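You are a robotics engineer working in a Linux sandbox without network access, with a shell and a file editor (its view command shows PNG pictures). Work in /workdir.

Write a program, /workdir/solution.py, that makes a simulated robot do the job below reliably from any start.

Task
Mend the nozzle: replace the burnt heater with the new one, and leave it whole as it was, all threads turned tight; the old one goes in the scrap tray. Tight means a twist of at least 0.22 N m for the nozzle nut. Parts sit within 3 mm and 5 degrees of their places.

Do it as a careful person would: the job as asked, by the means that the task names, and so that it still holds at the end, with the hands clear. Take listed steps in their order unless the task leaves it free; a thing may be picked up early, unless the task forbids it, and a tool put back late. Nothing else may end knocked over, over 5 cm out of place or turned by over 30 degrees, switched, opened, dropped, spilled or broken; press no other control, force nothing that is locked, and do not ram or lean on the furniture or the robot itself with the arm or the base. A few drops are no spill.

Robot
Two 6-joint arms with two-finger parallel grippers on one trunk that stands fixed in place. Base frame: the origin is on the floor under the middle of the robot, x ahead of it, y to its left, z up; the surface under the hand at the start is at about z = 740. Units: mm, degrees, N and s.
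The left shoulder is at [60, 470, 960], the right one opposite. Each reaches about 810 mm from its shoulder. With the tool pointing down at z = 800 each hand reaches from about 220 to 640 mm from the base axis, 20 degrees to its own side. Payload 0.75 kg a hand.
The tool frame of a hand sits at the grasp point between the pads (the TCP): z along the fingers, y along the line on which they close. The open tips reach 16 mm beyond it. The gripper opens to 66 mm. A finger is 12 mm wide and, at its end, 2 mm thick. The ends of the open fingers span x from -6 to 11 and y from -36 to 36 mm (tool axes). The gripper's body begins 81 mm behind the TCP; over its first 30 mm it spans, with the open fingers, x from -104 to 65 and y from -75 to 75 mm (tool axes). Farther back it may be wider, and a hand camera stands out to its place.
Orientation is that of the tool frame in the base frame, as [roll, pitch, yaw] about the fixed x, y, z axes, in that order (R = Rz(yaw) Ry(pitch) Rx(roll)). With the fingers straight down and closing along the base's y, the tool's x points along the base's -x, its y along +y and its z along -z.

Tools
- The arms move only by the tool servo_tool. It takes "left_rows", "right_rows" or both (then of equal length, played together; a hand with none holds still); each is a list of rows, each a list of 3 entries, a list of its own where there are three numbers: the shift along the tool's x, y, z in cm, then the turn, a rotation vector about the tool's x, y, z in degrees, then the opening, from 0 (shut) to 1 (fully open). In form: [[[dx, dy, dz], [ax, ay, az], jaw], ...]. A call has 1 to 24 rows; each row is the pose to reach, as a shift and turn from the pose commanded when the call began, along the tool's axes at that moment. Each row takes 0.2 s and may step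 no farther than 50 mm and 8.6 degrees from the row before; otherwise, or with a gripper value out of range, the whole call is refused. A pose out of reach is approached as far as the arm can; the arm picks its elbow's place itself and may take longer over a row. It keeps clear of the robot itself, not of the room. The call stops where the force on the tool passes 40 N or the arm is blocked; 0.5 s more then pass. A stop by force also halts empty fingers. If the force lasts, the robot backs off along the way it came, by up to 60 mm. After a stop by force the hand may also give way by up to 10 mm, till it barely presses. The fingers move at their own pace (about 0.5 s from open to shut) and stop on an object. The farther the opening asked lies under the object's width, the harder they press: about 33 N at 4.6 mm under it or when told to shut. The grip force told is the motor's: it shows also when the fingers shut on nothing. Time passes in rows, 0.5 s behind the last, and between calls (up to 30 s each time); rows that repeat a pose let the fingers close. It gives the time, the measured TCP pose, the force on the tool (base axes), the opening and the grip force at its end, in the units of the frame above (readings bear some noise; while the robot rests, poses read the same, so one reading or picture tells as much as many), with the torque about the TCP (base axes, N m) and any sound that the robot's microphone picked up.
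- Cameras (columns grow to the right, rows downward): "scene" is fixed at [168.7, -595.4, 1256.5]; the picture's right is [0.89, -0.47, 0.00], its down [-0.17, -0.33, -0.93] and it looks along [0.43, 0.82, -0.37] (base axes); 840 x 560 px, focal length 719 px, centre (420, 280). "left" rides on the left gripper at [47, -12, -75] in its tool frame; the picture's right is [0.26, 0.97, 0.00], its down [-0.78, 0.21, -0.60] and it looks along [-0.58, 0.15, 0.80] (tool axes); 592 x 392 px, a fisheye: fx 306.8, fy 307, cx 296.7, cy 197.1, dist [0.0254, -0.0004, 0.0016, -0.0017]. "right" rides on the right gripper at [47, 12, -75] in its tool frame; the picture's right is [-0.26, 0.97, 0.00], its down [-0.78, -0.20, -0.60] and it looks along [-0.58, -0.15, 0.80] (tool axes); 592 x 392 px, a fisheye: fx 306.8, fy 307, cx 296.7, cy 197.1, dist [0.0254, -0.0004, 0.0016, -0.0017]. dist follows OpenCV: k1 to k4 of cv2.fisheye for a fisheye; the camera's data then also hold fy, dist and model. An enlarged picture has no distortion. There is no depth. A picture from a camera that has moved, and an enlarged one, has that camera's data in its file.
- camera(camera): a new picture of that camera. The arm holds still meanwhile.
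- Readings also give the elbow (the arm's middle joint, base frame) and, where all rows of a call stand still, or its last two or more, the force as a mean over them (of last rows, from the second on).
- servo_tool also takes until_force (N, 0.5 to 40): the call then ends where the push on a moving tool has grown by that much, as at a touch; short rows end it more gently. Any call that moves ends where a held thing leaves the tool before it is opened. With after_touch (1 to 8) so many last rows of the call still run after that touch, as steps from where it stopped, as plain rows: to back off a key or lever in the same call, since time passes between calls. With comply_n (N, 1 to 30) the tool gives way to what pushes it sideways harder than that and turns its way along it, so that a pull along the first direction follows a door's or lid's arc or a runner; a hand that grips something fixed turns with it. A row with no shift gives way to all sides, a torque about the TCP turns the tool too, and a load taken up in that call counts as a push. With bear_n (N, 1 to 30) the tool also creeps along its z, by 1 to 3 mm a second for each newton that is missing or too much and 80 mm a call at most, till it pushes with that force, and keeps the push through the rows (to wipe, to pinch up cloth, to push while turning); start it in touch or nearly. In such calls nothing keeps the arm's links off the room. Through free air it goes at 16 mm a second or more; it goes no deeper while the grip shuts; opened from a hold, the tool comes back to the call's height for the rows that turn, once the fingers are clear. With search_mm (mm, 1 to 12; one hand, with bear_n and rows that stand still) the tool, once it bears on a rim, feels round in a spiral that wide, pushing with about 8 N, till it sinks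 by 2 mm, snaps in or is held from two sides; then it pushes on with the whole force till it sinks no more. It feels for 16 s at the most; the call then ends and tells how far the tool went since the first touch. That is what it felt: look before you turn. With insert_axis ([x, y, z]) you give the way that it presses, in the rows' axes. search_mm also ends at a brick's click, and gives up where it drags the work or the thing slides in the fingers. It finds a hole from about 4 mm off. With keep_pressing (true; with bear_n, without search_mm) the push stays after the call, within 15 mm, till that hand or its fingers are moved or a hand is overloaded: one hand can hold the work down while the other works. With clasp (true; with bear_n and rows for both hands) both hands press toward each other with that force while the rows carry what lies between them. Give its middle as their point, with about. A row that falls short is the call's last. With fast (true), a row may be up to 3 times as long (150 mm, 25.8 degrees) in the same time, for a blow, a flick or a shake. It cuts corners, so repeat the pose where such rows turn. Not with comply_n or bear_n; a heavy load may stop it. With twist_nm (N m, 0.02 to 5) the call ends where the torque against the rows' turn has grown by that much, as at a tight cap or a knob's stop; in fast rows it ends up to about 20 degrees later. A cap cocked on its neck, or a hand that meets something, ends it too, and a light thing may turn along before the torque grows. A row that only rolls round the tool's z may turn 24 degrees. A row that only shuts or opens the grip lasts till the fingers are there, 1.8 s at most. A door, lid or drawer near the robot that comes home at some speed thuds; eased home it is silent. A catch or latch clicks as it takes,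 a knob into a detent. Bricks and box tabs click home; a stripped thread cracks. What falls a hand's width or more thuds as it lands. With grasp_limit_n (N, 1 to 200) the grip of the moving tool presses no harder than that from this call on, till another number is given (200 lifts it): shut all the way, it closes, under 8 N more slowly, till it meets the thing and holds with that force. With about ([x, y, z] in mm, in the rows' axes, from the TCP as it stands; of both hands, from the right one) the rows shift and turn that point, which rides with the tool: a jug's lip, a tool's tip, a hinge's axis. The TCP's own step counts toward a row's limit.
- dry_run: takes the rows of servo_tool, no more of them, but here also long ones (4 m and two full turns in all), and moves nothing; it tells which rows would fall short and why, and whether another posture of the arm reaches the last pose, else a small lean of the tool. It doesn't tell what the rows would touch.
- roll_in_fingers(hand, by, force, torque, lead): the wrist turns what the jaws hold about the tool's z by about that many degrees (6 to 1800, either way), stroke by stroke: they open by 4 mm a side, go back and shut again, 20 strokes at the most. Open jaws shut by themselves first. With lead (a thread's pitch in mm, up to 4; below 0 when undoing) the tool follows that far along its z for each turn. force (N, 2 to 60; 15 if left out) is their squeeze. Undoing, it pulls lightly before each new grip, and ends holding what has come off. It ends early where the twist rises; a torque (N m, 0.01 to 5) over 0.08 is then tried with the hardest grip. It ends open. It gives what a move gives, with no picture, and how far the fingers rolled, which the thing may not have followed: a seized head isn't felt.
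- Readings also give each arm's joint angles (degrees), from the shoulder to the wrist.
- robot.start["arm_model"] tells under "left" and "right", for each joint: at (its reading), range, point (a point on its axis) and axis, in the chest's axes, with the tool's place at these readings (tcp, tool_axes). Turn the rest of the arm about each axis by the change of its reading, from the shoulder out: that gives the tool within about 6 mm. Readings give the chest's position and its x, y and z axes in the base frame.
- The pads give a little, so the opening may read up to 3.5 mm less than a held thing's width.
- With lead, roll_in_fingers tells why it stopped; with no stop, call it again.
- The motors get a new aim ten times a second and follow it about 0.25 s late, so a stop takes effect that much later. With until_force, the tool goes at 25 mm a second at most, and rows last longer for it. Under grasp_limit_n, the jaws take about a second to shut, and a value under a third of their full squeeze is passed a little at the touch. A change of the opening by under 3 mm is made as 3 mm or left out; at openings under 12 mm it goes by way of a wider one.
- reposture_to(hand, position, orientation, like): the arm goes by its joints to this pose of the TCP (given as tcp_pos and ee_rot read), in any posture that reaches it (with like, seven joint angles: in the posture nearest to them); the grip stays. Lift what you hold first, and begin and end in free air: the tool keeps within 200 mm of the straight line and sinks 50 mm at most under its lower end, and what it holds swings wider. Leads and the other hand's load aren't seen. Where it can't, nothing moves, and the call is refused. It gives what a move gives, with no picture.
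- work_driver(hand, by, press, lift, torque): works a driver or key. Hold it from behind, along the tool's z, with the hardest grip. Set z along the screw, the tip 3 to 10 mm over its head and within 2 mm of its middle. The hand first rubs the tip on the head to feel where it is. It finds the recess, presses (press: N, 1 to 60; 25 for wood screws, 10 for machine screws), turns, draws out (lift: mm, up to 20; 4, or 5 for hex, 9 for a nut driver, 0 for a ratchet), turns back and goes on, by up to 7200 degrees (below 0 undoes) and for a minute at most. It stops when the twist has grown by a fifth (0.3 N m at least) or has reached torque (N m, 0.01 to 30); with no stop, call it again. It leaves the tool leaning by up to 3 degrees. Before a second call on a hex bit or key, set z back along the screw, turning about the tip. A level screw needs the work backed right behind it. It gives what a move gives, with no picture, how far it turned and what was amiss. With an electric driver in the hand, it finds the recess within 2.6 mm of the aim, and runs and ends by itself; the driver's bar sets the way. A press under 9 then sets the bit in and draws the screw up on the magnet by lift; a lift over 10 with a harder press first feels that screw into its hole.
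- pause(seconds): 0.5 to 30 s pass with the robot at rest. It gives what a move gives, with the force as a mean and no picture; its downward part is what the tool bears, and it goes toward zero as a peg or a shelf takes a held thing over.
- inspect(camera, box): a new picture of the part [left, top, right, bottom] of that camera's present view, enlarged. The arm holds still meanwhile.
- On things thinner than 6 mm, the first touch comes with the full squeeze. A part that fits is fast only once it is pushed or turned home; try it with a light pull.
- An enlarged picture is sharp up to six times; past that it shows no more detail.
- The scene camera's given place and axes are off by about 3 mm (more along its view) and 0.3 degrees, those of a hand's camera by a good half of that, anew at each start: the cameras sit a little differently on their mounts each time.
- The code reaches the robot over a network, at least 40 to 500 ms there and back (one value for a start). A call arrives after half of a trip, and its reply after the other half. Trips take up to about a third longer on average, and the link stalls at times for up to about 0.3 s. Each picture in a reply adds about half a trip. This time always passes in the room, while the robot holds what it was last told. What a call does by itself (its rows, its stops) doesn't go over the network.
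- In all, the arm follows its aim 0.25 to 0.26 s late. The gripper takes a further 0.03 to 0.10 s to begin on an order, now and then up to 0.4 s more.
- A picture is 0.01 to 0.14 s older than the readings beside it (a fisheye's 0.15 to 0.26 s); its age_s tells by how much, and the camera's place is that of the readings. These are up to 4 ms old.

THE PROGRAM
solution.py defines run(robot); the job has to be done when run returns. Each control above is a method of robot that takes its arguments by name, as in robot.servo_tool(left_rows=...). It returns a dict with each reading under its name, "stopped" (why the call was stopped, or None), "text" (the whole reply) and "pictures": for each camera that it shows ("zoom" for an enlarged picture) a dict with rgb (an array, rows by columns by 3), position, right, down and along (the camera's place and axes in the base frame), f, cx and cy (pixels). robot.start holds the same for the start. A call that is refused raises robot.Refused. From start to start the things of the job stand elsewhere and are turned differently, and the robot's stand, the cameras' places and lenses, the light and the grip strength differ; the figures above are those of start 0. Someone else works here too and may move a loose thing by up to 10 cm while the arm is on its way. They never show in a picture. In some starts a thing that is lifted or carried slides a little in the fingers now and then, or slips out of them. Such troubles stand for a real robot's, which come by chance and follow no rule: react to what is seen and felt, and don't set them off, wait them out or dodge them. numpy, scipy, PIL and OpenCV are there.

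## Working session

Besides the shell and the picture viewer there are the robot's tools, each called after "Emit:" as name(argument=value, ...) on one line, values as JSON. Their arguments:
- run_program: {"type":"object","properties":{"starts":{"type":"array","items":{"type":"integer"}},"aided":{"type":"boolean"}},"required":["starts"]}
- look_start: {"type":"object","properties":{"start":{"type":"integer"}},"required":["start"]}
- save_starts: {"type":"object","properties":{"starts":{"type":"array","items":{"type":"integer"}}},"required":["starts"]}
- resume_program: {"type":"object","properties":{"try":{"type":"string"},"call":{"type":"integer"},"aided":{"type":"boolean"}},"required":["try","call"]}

Start 0 reads:
clock: 0.0
left_tcp_pos: [395.6, 329.6, 1045.2]
left_ee_rot: [179.6, -0.6, -180.0]
left_ft_force: [-0.2, -0.5, -0.6]
left_torque: [0.04, 0.01, 0.01]
left_opening: 66.0
left_gripper_force: 0.0
left_joint angles: [22.8, 1.3, 0.0, 91.3, -0.1, 88.1, 22.7]
left_elbow: [120.9, 443.9, 1259.1]
right_tcp_pos: [289.0, -25.0, 1043.7]
right_ee_rot: [-179.3, -0.4, -180.0]
right_ft_force: [0.0, -0.7, -0.4]
right_torque: [-0.03, -0.01, 0.02]
right_opening: 66.0
right_gripper_force: 0.1
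right_joint angles: [62.8, 32.0, 0.0, 46.4, 0.1, 102.5, 62.7]
right_elbow: [156.1, -284.1, 1183.1]
chest position: [-0.0, -0.1, 959.9]
chest axes: [[1.0, 0.0, 0.0], [0.0, 1.0, 0.0], [0.0, 0.0, 1.0]]
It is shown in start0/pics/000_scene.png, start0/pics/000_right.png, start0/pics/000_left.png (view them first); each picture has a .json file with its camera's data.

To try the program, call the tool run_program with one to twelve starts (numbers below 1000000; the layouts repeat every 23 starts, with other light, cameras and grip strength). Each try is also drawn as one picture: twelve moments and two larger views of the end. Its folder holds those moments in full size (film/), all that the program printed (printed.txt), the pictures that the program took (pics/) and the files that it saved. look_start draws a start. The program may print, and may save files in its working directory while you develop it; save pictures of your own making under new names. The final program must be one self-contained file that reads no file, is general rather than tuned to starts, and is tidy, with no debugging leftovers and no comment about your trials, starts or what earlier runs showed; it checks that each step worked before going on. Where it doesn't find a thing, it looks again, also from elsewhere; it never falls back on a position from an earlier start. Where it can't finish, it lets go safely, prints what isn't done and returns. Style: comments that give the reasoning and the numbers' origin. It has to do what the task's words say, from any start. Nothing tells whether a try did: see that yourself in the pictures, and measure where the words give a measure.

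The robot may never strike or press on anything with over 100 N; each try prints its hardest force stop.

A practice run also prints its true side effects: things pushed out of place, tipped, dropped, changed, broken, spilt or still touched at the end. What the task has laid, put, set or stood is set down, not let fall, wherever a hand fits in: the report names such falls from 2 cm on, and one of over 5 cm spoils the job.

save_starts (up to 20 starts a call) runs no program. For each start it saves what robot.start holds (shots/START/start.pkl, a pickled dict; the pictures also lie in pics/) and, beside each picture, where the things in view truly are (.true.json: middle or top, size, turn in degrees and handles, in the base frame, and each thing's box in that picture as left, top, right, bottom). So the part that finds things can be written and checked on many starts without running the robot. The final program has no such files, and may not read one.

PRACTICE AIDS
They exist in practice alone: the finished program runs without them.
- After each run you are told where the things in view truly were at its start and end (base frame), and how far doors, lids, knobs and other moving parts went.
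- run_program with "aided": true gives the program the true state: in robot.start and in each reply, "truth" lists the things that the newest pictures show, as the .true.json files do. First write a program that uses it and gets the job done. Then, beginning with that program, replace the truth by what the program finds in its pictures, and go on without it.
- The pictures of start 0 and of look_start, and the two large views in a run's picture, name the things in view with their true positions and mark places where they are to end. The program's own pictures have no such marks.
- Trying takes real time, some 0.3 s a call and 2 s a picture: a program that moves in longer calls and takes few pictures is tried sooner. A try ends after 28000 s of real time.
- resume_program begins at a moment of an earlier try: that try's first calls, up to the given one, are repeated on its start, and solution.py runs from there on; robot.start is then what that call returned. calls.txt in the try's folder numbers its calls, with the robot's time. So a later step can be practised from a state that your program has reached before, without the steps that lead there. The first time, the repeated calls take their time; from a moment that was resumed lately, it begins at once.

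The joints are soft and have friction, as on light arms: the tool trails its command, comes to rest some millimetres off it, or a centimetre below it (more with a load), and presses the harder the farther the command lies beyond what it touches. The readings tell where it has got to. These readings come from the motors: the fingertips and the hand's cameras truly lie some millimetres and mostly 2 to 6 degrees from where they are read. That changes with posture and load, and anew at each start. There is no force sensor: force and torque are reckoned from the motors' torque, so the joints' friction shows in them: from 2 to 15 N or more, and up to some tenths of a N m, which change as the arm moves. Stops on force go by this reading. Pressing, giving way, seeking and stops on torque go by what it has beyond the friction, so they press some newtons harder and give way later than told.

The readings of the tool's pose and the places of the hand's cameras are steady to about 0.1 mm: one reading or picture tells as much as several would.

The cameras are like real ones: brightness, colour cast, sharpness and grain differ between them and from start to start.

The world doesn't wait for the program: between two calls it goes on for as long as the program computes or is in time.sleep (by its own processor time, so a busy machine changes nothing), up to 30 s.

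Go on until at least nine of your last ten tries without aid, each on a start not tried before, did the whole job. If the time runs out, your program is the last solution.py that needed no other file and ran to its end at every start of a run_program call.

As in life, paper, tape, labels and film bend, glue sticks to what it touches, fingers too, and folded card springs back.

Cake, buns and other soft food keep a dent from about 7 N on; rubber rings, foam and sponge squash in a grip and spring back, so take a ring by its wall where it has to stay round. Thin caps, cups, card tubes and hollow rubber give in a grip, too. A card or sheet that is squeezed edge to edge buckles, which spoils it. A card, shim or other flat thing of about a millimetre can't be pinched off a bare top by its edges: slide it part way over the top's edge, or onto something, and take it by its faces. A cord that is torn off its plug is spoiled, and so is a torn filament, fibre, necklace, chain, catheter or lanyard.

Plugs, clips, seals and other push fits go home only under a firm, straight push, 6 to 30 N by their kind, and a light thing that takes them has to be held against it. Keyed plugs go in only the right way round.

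```bash
cd /workdir; ls -laR . | head -50; cat start0/pics/*.json
```

```text
.:
total 16
drwxr-xr-x  4 agent agent 4096 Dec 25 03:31 .
drwxr-xr-x 22 root  root  4096 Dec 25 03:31 ..
drwxr-xr-x  2 agent agent 4096 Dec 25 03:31 pics
drwxr-xr-x  3 agent agent 4096 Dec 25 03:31 start0

./pics:
total 8
drwxr-xr-x 2 agent agent 4096 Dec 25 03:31 .
drwxr-xr-x 4 agent agent 4096 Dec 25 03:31 ..

./start0:
total 12
drwxr-xr-x 3 agent agent 4096 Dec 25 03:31 .
drwxr-xr-x 4 agent agent 4096 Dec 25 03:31 ..
drwxr-xr-x 2 agent agent 4096 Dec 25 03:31 pics

./start0/pics:
total 1088
drwxr-xr-x 2 agent agent   4096 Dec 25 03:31 .
drwxr-xr-x 3 agent agent   4096 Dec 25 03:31 ..
-rw-r--r-- 1 agent agent    272 Jan  1  1970 000_left.json
-rw-r--r-- 1 agent agent 261190 Jan  1  1970 000_left.png
-rw-r--r-- 1 agent agent    272 Jan  1  1970 000_right.json
-rw-r--r-- 1 agent agent 297913 Jan  1  1970 000_right.png
-rw-r--r-- 1 agent agent    195 Jan  1  1970 000_scene.json
-rw-r--r-- 1 agent agent 530457 Jan  1  1970 000_scene.png
{"position": [349.0, 316.0, 1120.9], "right": [-0.2562, 0.9666, 0.0101], "down": [0.7817, 0.201, 0.5904], "along": [0.5686, 0.1591, -0.8071], "f": 306.8, "cx": 296.7, "cy": 197.1, "fy": 307.0, "dist": [0.0254, -0.0004, 0.0016, -0.0017], "model": "fisheye", "age_s": 0.179}{"position": [242.5, -11.7, 1118.6], "right": [0.2544, 0.967, -0.0123], "down": [0.78, -0.1976, 0.5939], "along": [0.5718, -0.1606, -0.8045], "f": 306.8, "cx": 296.7, "cy": 197.1, "fy": 307.0, "dist": [0.0254, -0.0004, 0.0016, -0.0017], "model": "fisheye", "age_s": 0.206}{"position": [168.7, -595.4, 1256.5], "right": [0.8853, -0.465, 0.0], "down": [-0.1723, -0.328, -0.9288], "along": [0.4319, 0.8223, -0.3705], "f": 719.1, "cx": 420.0, "cy": 280.0, "age_s": 0.067}
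```

View /workdir/start0/pics/000_scene.png

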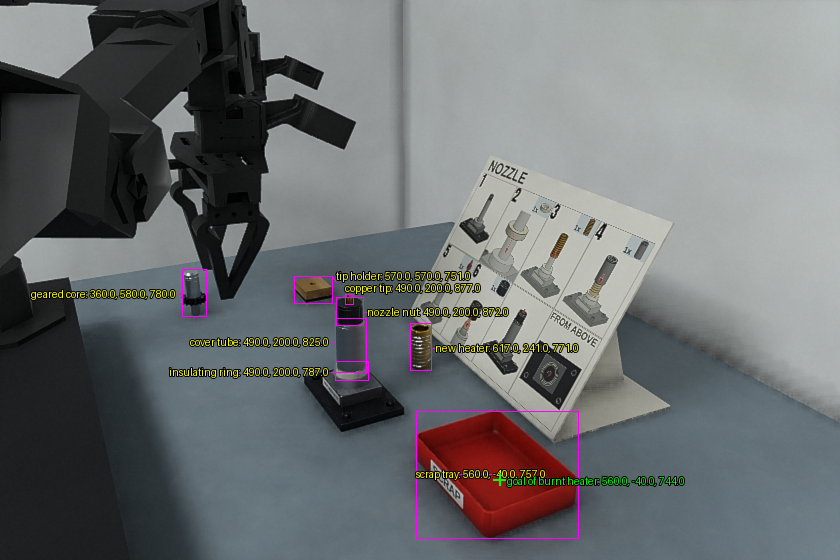

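View /workdir/start0/pics/000_right.png

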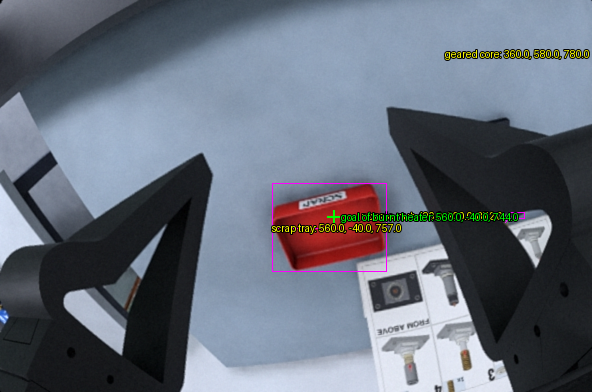

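View /workdir/start0/pics/000_left.png

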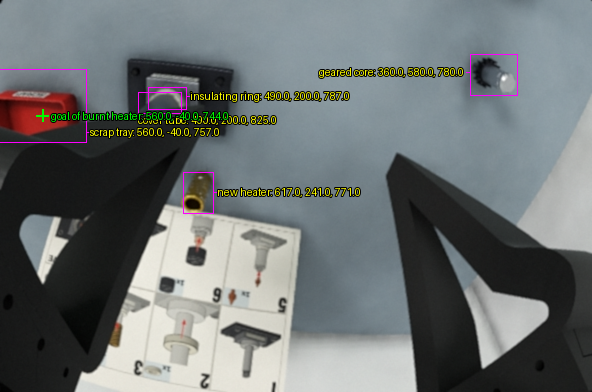

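Emit:
save_starts(starts=[0,1,2,3,4,5,6,7,8,9,10,11,12,13,14,15,16,17,18,19])

```text
shots/0: start.pkl, pics/000_scene.true.json, pics/000_right.true.json, pics/000_left.true.json
shots/1: start.pkl, pics/000_scene.true.json, pics/000_right.true.json, pics/000_left.true.json
shots/2: start.pkl, pics/000_scene.true.json, pics/000_right.true.json, pics/000_left.true.json
shots/3: start.pkl, pics/000_scene.true.json, pics/000_right.true.json, pics/000_left.true.json
shots/4: start.pkl, pics/000_scene.true.json, pics/000_right.true.json, pics/000_left.true.json
shots/5: start.pkl, pics/000_scene.true.json, pics/000_right.true.json, pics/000_left.true.json
shots/6: start.pkl, pics/000_scene.true.json, pics/000_right.true.json, pics/000_left.true.json
shots/7: start.pkl, pics/000_scene.true.json, pics/000_right.true.json, pics/000_left.true.json
shots/8: start.pkl, pics/000_scene.true.json, pics/000_right.true.json, pics/000_left.true.json
shots/9: start.pkl, pics/000_scene.true.json, pics/000_right.true.json, pics/000_left.true.json
shots/10: start.pkl, pics/000_scene.true.json, pics/000_right.true.json, pics/000_left.true.json
shots/11: start.pkl, pics/000_scene.true.json, pics/000_right.true.json, pics/000_left.true.json
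shots/12: start.pkl, pics/000_scene.true.json, pics/000_right.true.json, pics/000_left.true.json
shots/13: start.pkl, pics/000_scene.true.json, pics/000_right.true.json, pics/000_left.true.json
shots/14: start.pkl, pics/000_scene.true.json, pics/000_right.true.json, pics/000_left.true.json
shots/15: start.pkl, pics/000_scene.true.json, pics/000_right.true.json, pics/000_left.true.json
shots/16: start.pkl, pics/000_scene.true.json, pics/000_right.true.json, pics/000_left.true.json
shots/17: start.pkl, pics/000_scene.true.json, pics/000_right.true.json, pics/000_left.true.json
shots/18: start.pkl, pics/000_scene.true.json, pics/000_right.true.json, pics/000_left.true.json
shots/19: start.pkl, pics/000_scene.true.json, pics/000_right.true.json, pics/000_left.true.json
```

```bash
cd /workdir; cat > solution.py <<'EOF'
import numpy as np
from PIL import Image
def run(robot):
    print({k:v for k,v in robot.start.items() if k not in ('pictures',)})
    for i,box in enumerate([[400,140,690,450],[450,150,560,280],[520,170,680,320],[405,240,520,370],[480,290,620,420],[290,280,440,440],[320,285,380,345],[280,260,350,320],[170,255,230,325]]):
        r=robot.inspect(camera='scene',box=box)
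        print(r['text'])
        print({k:(v if k!='rgb' else v.shape) for k,v in r['pictures']['zoom'].items()})
EOF
nproc; free -g; python3 -V; python3 -c "import cv2,scipy,numpy;print(cv2.__version__,scipy.__version__,numpy.__version__)"; pip list 2>/dev/null
```

```text
2
               total        used        free      shared  buff/cache   available
Mem:               3           0           3           0           0           3
Swap:              0           0           0
Python 3.13.15
4.12.0 1.16.1 2.3.5
```

Emit:
run_program(starts=[0], aided=true)

```text
start 0: the program ran to its end; ended at 1 s after 9 calls; force stops 0; side effects: none; picture: runs/002_start0/film.png
truly, at the start (base frame, mm): insulating ring middle [490.0, 200.0, 787.0], turned -90.0 degrees; new heater middle [617.0, 241.0, 771.0], turned 145.0 degrees; cover tube middle [490.0, 200.0, 825.0], turned -90.0 degrees; copper tip middle [490.0, 200.0, 877.0], turned -90.0 degrees; nozzle nut middle [490.0, 200.0, 872.0], turned -90.0 degrees; scrap top [560.0, -40.0, 744.0], turned -90.0 degrees; geared core middle [360.0, 580.0, 780.0], turned -81.0 degrees; scrap tray middle [560.0, -40.0, 757.0], turned -90.0 degrees; tip holder middle [570.0, 570.0, 751.0], turned -90.0 degrees
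truly, at the end (base frame, mm): insulating ring middle [490.0, 200.0, 787.0], turned -90.0 degrees; new heater middle [617.0, 241.0, 771.0], turned 145.0 degrees; cover tube middle [490.0, 200.0, 825.0], turned -90.0 degrees; copper tip middle [490.0, 200.0, 877.0], turned -90.0 degrees; nozzle nut middle [490.0, 200.0, 872.0], turned -90.0 degrees; scrap top [560.0, -40.0, 744.0], turned -90.0 degrees; geared core middle [360.0, 580.0, 780.0], turned -81.0 degrees; scrap tray middle [560.0, -40.0, 757.0], turned -90.0 degrees; tip holder middle [570.0, 570.0, 751.0], turned -90.0 degrees
: 1299.0, 'cx': 194.2, 'cy': 252.9, 'age_s': 0.071, 'rgb': (560, 840, 3)}
4.31 times; it has an f, cx and cy of its own
{'position': array([ 168.7, -595.4, 1256.5]), 'right': array([ 0.8853, -0.465 ,  0.    ]), 'down': array([-0.1723, -0.328 , -0.9288]), 'along': array([ 0.4319,  0.8223, -0.3705]), 'f': 3097.5, 'cx': 53.8, 'cy': 560.0, 'age_s': 0.088, 'rgb': (560, 840, 3)}
3.73 times; it has an f, cx and cy of its own
{'position': array([ 168.7, -595.4, 1256.5]), 'right': array([ 0.8853, -0.465 ,  0.    ]), 'down': array([-0.1723, -0.328 , -0.9288]), 'along': array([ 0.4319,  0.8223, -0.3705]), 'f': 2684.5, 'cx': -252.0, 'cy': 410.7, 'age_s': 0.105, 'rgb': (560, 840, 3)}
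4.31 times; it has an f, cx and cy of its own
{'position': array([ 168.7, -595.4, 1256.5]), 'right': array([ 0.8853, -0.465 ,  0.    ]), 'down': array([-0.1723, -0.328 , -0.9288]), 'along': array([ 0.4319,  0.8223, -0.3705]), 'f': 3097.5, 'cx': 236.9, 'cy': 172.3, 'age_s': 0.112, 'rgb': (560, 840, 3)}
4.31 times; it has an f, cx and cy of its own
{'position': array([ 168.7, -595.4, 1256.5]), 'right': array([ 0.8853, -0.465 ,  0.    ]), 'down': array([-0.1723, -0.328 , -0.9288]), 'along': array([ 0.4319,  0.8223, -0.3705]), 'f': 3097.5, 'cx': -140.0, 'cy': -43.1, 'age_s': 0.063, 'rgb': (560, 840, 3)}
3.50 times; it has an f, cx and cy of its own
{'position': array([ 168.7, -595.4, 1256.5]), 'right': array([ 0.8853, -0.465 ,  0.    ]), 'down': array([-0.1723, -0.328 , -0.9288]), 'along': array([ 0.4319,  0.8223, -0.3705]), 'f': 2516.7, 'cx': 612.5, 'cy': 0.0, 'age_s': 0.071, 'rgb': (560, 840, 3)}
9.33 times; it has an f, cx and cy of its own
{'position': array([ 168.7, -595.4, 1256.5]), 'right': array([ 0.8853, -0.465 ,  0.    ]), 'down': array([-0.1723, -0.328 , -0.9288]), 'along': array([ 0.4319,  0.8223, -0.3705]), 'f': 6711.3, 'cx': 1073.3, 'cy': -46.7, 'age_s': 0.078, 'rgb': (560, 840, 3)}
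9.33 times; it has an f, cx and cy of its own
{'position': array([ 168.7, -595.4, 1256.5]), 'right': array([ 0.8853, -0.465 ,  0.    ]), 'down': array([-0.1723, -0.328 , -0.9288]), 'along': array([ 0.4319,  0.8223, -0.3705]), 'f': 6711.3, 'cx': 1400.0, 'cy': 186.7, 'age_s': 0.095, 'rgb': (560, 840, 3)}
8.00 times; it has an f, cx and cy of its own
{'position': array([ 168.7, -595.4, 1256.5]), 'right': array([ 0.8853, -0.465 ,  0.    ]), 'down': array([-0.1723, -0.328 , -0.9288]), 'along': array([ 0.4319,  0.8223, -0.3705]), 'f': 5752.5, 'cx': 2180.0, 'cy': 200.0, 'age_s': 0.112, 'rgb': (560, 840, 3)}
```

```bash
cd /workdir; ls -R runs/002_start0 | head -60; head -c 6000 runs/002_start0/printed.txt; cat shots/0/pics/000_scene.true.json
```

```text
runs/002_start0:
calls.txt
film
film.png
pics
printed.txt
solution.py

runs/002_start0/film:
00_0s.png
01_0s.png
02_0s.png
03_0s.png
04_0s.png
05_0s.png
06_1s.png
07_1s.png
08_1s.png
09_1s.png
10_1s.png
11_1s.png

runs/002_start0/pics:
000_left.json
000_left.png
000_right.json
000_right.png
000_scene.json
000_scene.png
001_zoom.json
001_zoom.png
002_zoom.json
002_zoom.png
003_zoom.json
003_zoom.png
004_zoom.json
004_zoom.png
005_zoom.json
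005_zoom.png
006_zoom.json
006_zoom.png
007_zoom.json
007_zoom.png
008_zoom.json
008_zoom.png
009_zoom.json
009_zoom.png
{'stopped': None, 'text': 'clock: 0.0\nleft_tcp_pos: [395.6, 329.6, 1045.2]\nleft_ee_rot: [179.6, -0.6, -180.0]\nleft_ft_force: [-0.2, -0.5, -0.6]\nleft_torque: [0.04, 0.01, 0.01]\nleft_opening: 66.0\nleft_gripper_force: 0.0\nleft_joint angles: [22.8, 1.3, 0.0, 91.3, -0.1, 88.1, 22.7]\nleft_elbow: [120.9, 443.9, 1259.1]\nright_tcp_pos: [289.0, -25.0, 1043.7]\nright_ee_rot: [-179.3, -0.4, -180.0]\nright_ft_force: [0.0, -0.7, -0.4]\nright_torque: [-0.03, -0.01, 0.02]\nright_opening: 66.0\nright_gripper_force: 0.1\nright_joint angles: [62.8, 32.0, 0.0, 46.4, 0.1, 102.5, 62.7]\nright_elbow: [156.1, -284.1, 1183.1]\nchest position: [-0.0, -0.1, 959.9]\nchest axes: [[1.0, 0.0, 0.0], [0.0, 1.0, 0.0], [0.0, 0.0, 1.0]]', 'clock': 0.0, 'left_tcp_pos': [395.6, 329.6, 1045.2], 'left_ee_rot': [179.6, -0.6, -180.0], 'left_ft_force': [-0.2, -0.5, -0.6], 'left_torque': [0.04, 0.01, 0.01], 'left_opening': 66.0, 'left_gripper_force': 0.0, 'left_joint angles': [22.8, 1.3, 0.0, 91.3, -0.1, 88.1, 22.7], 'left_elbow': [120.9, 443.9, 1259.1], 'right_tcp_pos': [289.0, -25.0, 1043.7], 'right_ee_rot': [-179.3, -0.4, -180.0], 'right_ft_force': [0.0, -0.7, -0.4], 'right_torque': [-0.03, -0.01, 0.02], 'right_opening': 66.0, 'right_gripper_force': 0.1, 'right_joint angles': [62.8, 32.0, 0.0, 46.4, 0.1, 102.5, 62.7], 'right_elbow': [156.1, -284.1, 1183.1], 'chest position': [-0.0, -0.1, 959.9], 'chest axes': [[1.0, 0.0, 0.0], [0.0, 1.0, 0.0], [0.0, 0.0, 1.0]], 'truth': [{'name': 'insulating ring', 'centre': [490.0, 200.0, 787.0], 'size': [44.0, 44.0, 10.0], 'yaw': -90.0, 'tilt': 0, 'foot_top_z': [782.0, 792.0]}, {'name': 'new heater', 'centre': [617.0, 241.0, 771.0], 'size': [30.0,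 30.0, 62.0], 'yaw': 145.0, 'tilt': 0, 'foot_top_z': [740.0, 802.0]}, {'name': 'cover tube', 'centre': [490.0, 200.0, 825.0], 'size': [38.0, 38.0, 67.0], 'yaw': -90.0, 'tilt': 0, 'foot_top_z': [792.0, 859.0]}, {'name': 'copper tip', 'centre': [490.0, 200.0, 877.0], 'size': [17.0, 17.0, 36.0], 'yaw': -90.0, 'tilt': 0, 'foot_top_z': [859.0, 895.0]}, {'name': 'nozzle nut', 'centre': [490.0, 200.0, 872.0], 'size': [34.0, 34.0, 25.0], 'yaw': -90.0, 'tilt': 0, 'foot_top_z': [859.0, 884.0]}, {'name': 'scrap', 'top': [560.0, -40.0, 744.0], 'size': [154.0, 114.0], 'yaw': -90.0}, {'name': 'geared core', 'centre': [360.0, 580.0, 780.0], 'size': [39.0, 40.0, 80.0], 'yaw': -81.0, 'tilt': 0, 'foot_top_z': [740.0, 820.0]}, {'name': 'scrap tray', 'centre': [560.0, -40.0, 757.0], 'size': [160.0, 120.0, 35.0], 'yaw': -90.0, 'tilt': 0, 'foot_top_z': [740.0, 775.0]}, {'name': 'tip holder', 'centre': [570.0, 570.0, 751.0], 'size': [60.0, 50.0, 22.0], 'yaw': -90.0, 'tilt': 0, 'foot_top_z': [740.0, 762.0]}], 'arm_model': {'left': {'at': [22.77, 1.33, 0.0, 91.29, -0.1, 88.09, 22.69], 'range': [[-175.0, 175.0], [-104.0, 70.0], [0.0, 0.0], [2.0, 178.0], [-175.0, 175.0], [-105.0, 126.0], [-175.0, 175.0]], 'point': [[60.0, 470.0, -48.0], [60.0, 470.0, 0.0], [60.0, 470.0, 0.0], [121.3, 444.3, 298.5], [305.5, 366.9, 289.4], [397.7, 328.3, 284.8], [396.5, 329.0, 180.1]], 'axis': [[0.0, 0.0, -1.0], [0.387, 0.9221, 0.0], [0.0, 0.0, 0.0], [0.387, 0.9221, 0.0], [-0.9211, 0.3866, 0.0457], [0.3871, 0.922, 0.0018], [0.0107, -0.0064, 0.9999]], 'slides': [False, False, False, False, False, False, False], 'tcp': [395.6, 329.6, 85.1], 'tool_axes': [[-1.0, 0.0006, 0.01], [0.0007, 1.0, 0.0064], [-0.01, 0.0064, -0.9999]]}, 'right': {'at': [62.77, 31.99, 0.0, 46.35, 0.06, 102.47, 62.69], 'range': [[-175.0, 175.0], [-104.0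, 70.0], [0.0, 0.0], [2.0, 178.0], [-175.0, 175.0], [-105.0, 126.0], [-175.0, 175.0]], 'point': [[60.0, -470.0, -48.1], [60.0, -470.0, 0.0], [60.0, -470.0, 0.0], [155.8, -283.8, 222.9], [245.4, -109.6, 263.3], [290.2, -22.5, 283.5], [289.5, -23.8, 178.8]], 'axis': [[0.0, 0.0, 1.0], [-0.8892, 0.4575, 0.0], [0.0, 0.0, 0.0], [-0.8892, 0.4575, 0.0], [0.4481, 0.8708, 0.2021], [-0.8893, 0.4573, 0.001], [-0.0073, -0.012, -0.9999]], 'slides': [False, False, False, False, False, False, False], 'tcp': [288.9, -24.9, 83.8], 'tool_axes': [[-1.0, -0.0008, 0.0065], [-0.0009, 0.9999, -0.012], [-0.0065, -0.012, -0.9999]]}}}
1.81 times; it has an f, cx and cy of its own
{'position': array([ 168.7, -595.4, 1256.5]), 'right': array([ 0.8853, -0.465 ,  0.    ]), 'down': array([-0.1723, -0.328 , -0.9288]), 'along': array([ 0.4319,  0.8223, -0.3705]), 'f': 1299.0, 'cx': 194.2, 'cy': 252.9, 'age_s': 0.071, 'rgb': (560, 840, 3)}
4.31 times; it has an f, cx and cy of its own
{'position': array([ 168.7, -595.4, 1256.5]), 'right': array([ 0.8853, -0.465 ,  0.    ]), 'down': array([-0.1723, -0.328 , -0.9288]), 'along': array([ 0.4319,  0.8223, -0.3705]), 'f': 3097.5, 'cx': 53.8, 'cy': 560.0, 'age_s': 0.088, 'rgb': (560, 840, 3)}
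3.73 times; it has an f, cx and cy of its own
{'position': array([ 168.7, -595.4, 1256.5]), 'right': array([ 0.8853, -0.465 ,  0.    ]), 'down': array([-0.1723, -0.328 , -0.9288]), 'along': array([ 0.4319,  0.8223, -0.3705]), 'f': 2684.5, 'cx': -252.0, 'cy': 410.7, 'age_s': 0.105, 'rgb': (560, 840, 3)}
4.31 times; it has an f, cx and cy of its own
{'position': array([ 168.7, -595.4, 1256.5]), 'right': array([ 0.8853, -0.465 ,  0.    ]), 'down': array([-0.1723, -0.328 , -0.9288]), 'along': array([ 0.4319,  0.8223, -0.3705]), 'f': 3097.5, 'cx': 236.9, 'cy': 172.3, 'age_s': 0.112, 'rgb': (560, 840, 3)}
4.31 times; it has an f, cx and cy of its own
{'position': array([ 168.7, -595.4, 1256.5]), 'right': array([ 0.8853, -0.465 ,  0.    ]), 'down': array([-0.1723, -0.328 , -0.9288]), 'along': array([ 0.4319,  0.8223, -0.3705]), 'f': 3097.5, 'cx': -140.0, 'cy': -43.1, 'age_s': 0.063, 'rgb': (560, 840, 3)}
3.50 times; it has an f, cx and cy of its own
{'position': array([ 168.7, -595.4, 1256.5]), 'right': array([ 0.8853, -0.465 ,  0.    ]), 'down': array([-0.1723, -0.328 , -0.9288]), 'along': array([ 0.4319,  0.8223, -0.3705]), 'f': 2516.7, 'cx': 612.5, 'cy': 0.0, 'age_s': 0.071, 'rgb': (560, 840, 3)}
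9.33 times; it has an f, cx and cy of its own
{'position': array([ 168.7, -595.4,{"time_s": 0.0, "things": [{"name": "insulating ring", "centre": [490.0, 200.0, 787.0], "size": [44.0, 44.0, 10.0], "yaw": -90.0, "tilt": 0, "foot_top_z": [782.0, 792.0], "box": [335, 361, 368, 380]}, {"name": "new heater", "centre": [617.0, 241.0, 771.0], "size": [30.0, 30.0, 62.0], "yaw": 145.0, "tilt": 0, "foot_top_z": [740.0, 802.0], "box": [410, 323, 431, 370]}, {"name": "cover tube", "centre": [490.0, 200.0, 825.0], "size": [38.0, 38.0, 67.0], "yaw": -90.0, "tilt": 0, "foot_top_z": [792.0, 859.0], "box": [335, 318, 366, 372]}, {"name": "copper tip", "centre": [490.0, 200.0, 877.0], "size": [17.0, 17.0, 36.0], "yaw": -90.0, "tilt": 0, "foot_top_z": [859.0, 895.0], "box": [345, 294, 353, 304]}, {"name": "nozzle nut", "centre": [490.0, 200.0, 872.0], "size": [34.0, 34.0, 25.0], "yaw": -90.0, "tilt": 0, "foot_top_z": [859.0, 884.0], "box": [336, 297, 363, 325]}, {"name": "scrap", "top": [560.0, -40.0, 744.0], "size": [154.0, 114.0], "yaw": -90.0}, {"name": "geared core", "centre": [360.0, 580.0, 780.0], "size": [39.0, 40.0, 80.0], "yaw": -81.0, "tilt": 0, "foot_top_z": [740.0, 820.0], "box": [182, 269, 206, 316]}, {"name": "scrap tray", "centre": [560.0, -40.0, 757.0], "size": [160.0, 120.0, 35.0], "yaw": -90.0, "tilt": 0, "foot_top_z": [740.0, 775.0], "box": [416, 411, 578, 538]}, {"name": "tip holder", "centre": [570.0, 570.0, 751.0], "size": [60.0, 50.0, 22.0], "yaw": -90.0, "tilt": 0, "foot_top_z": [740.0, 762.0], "box": [294, 276, 332, 303]}]}
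```

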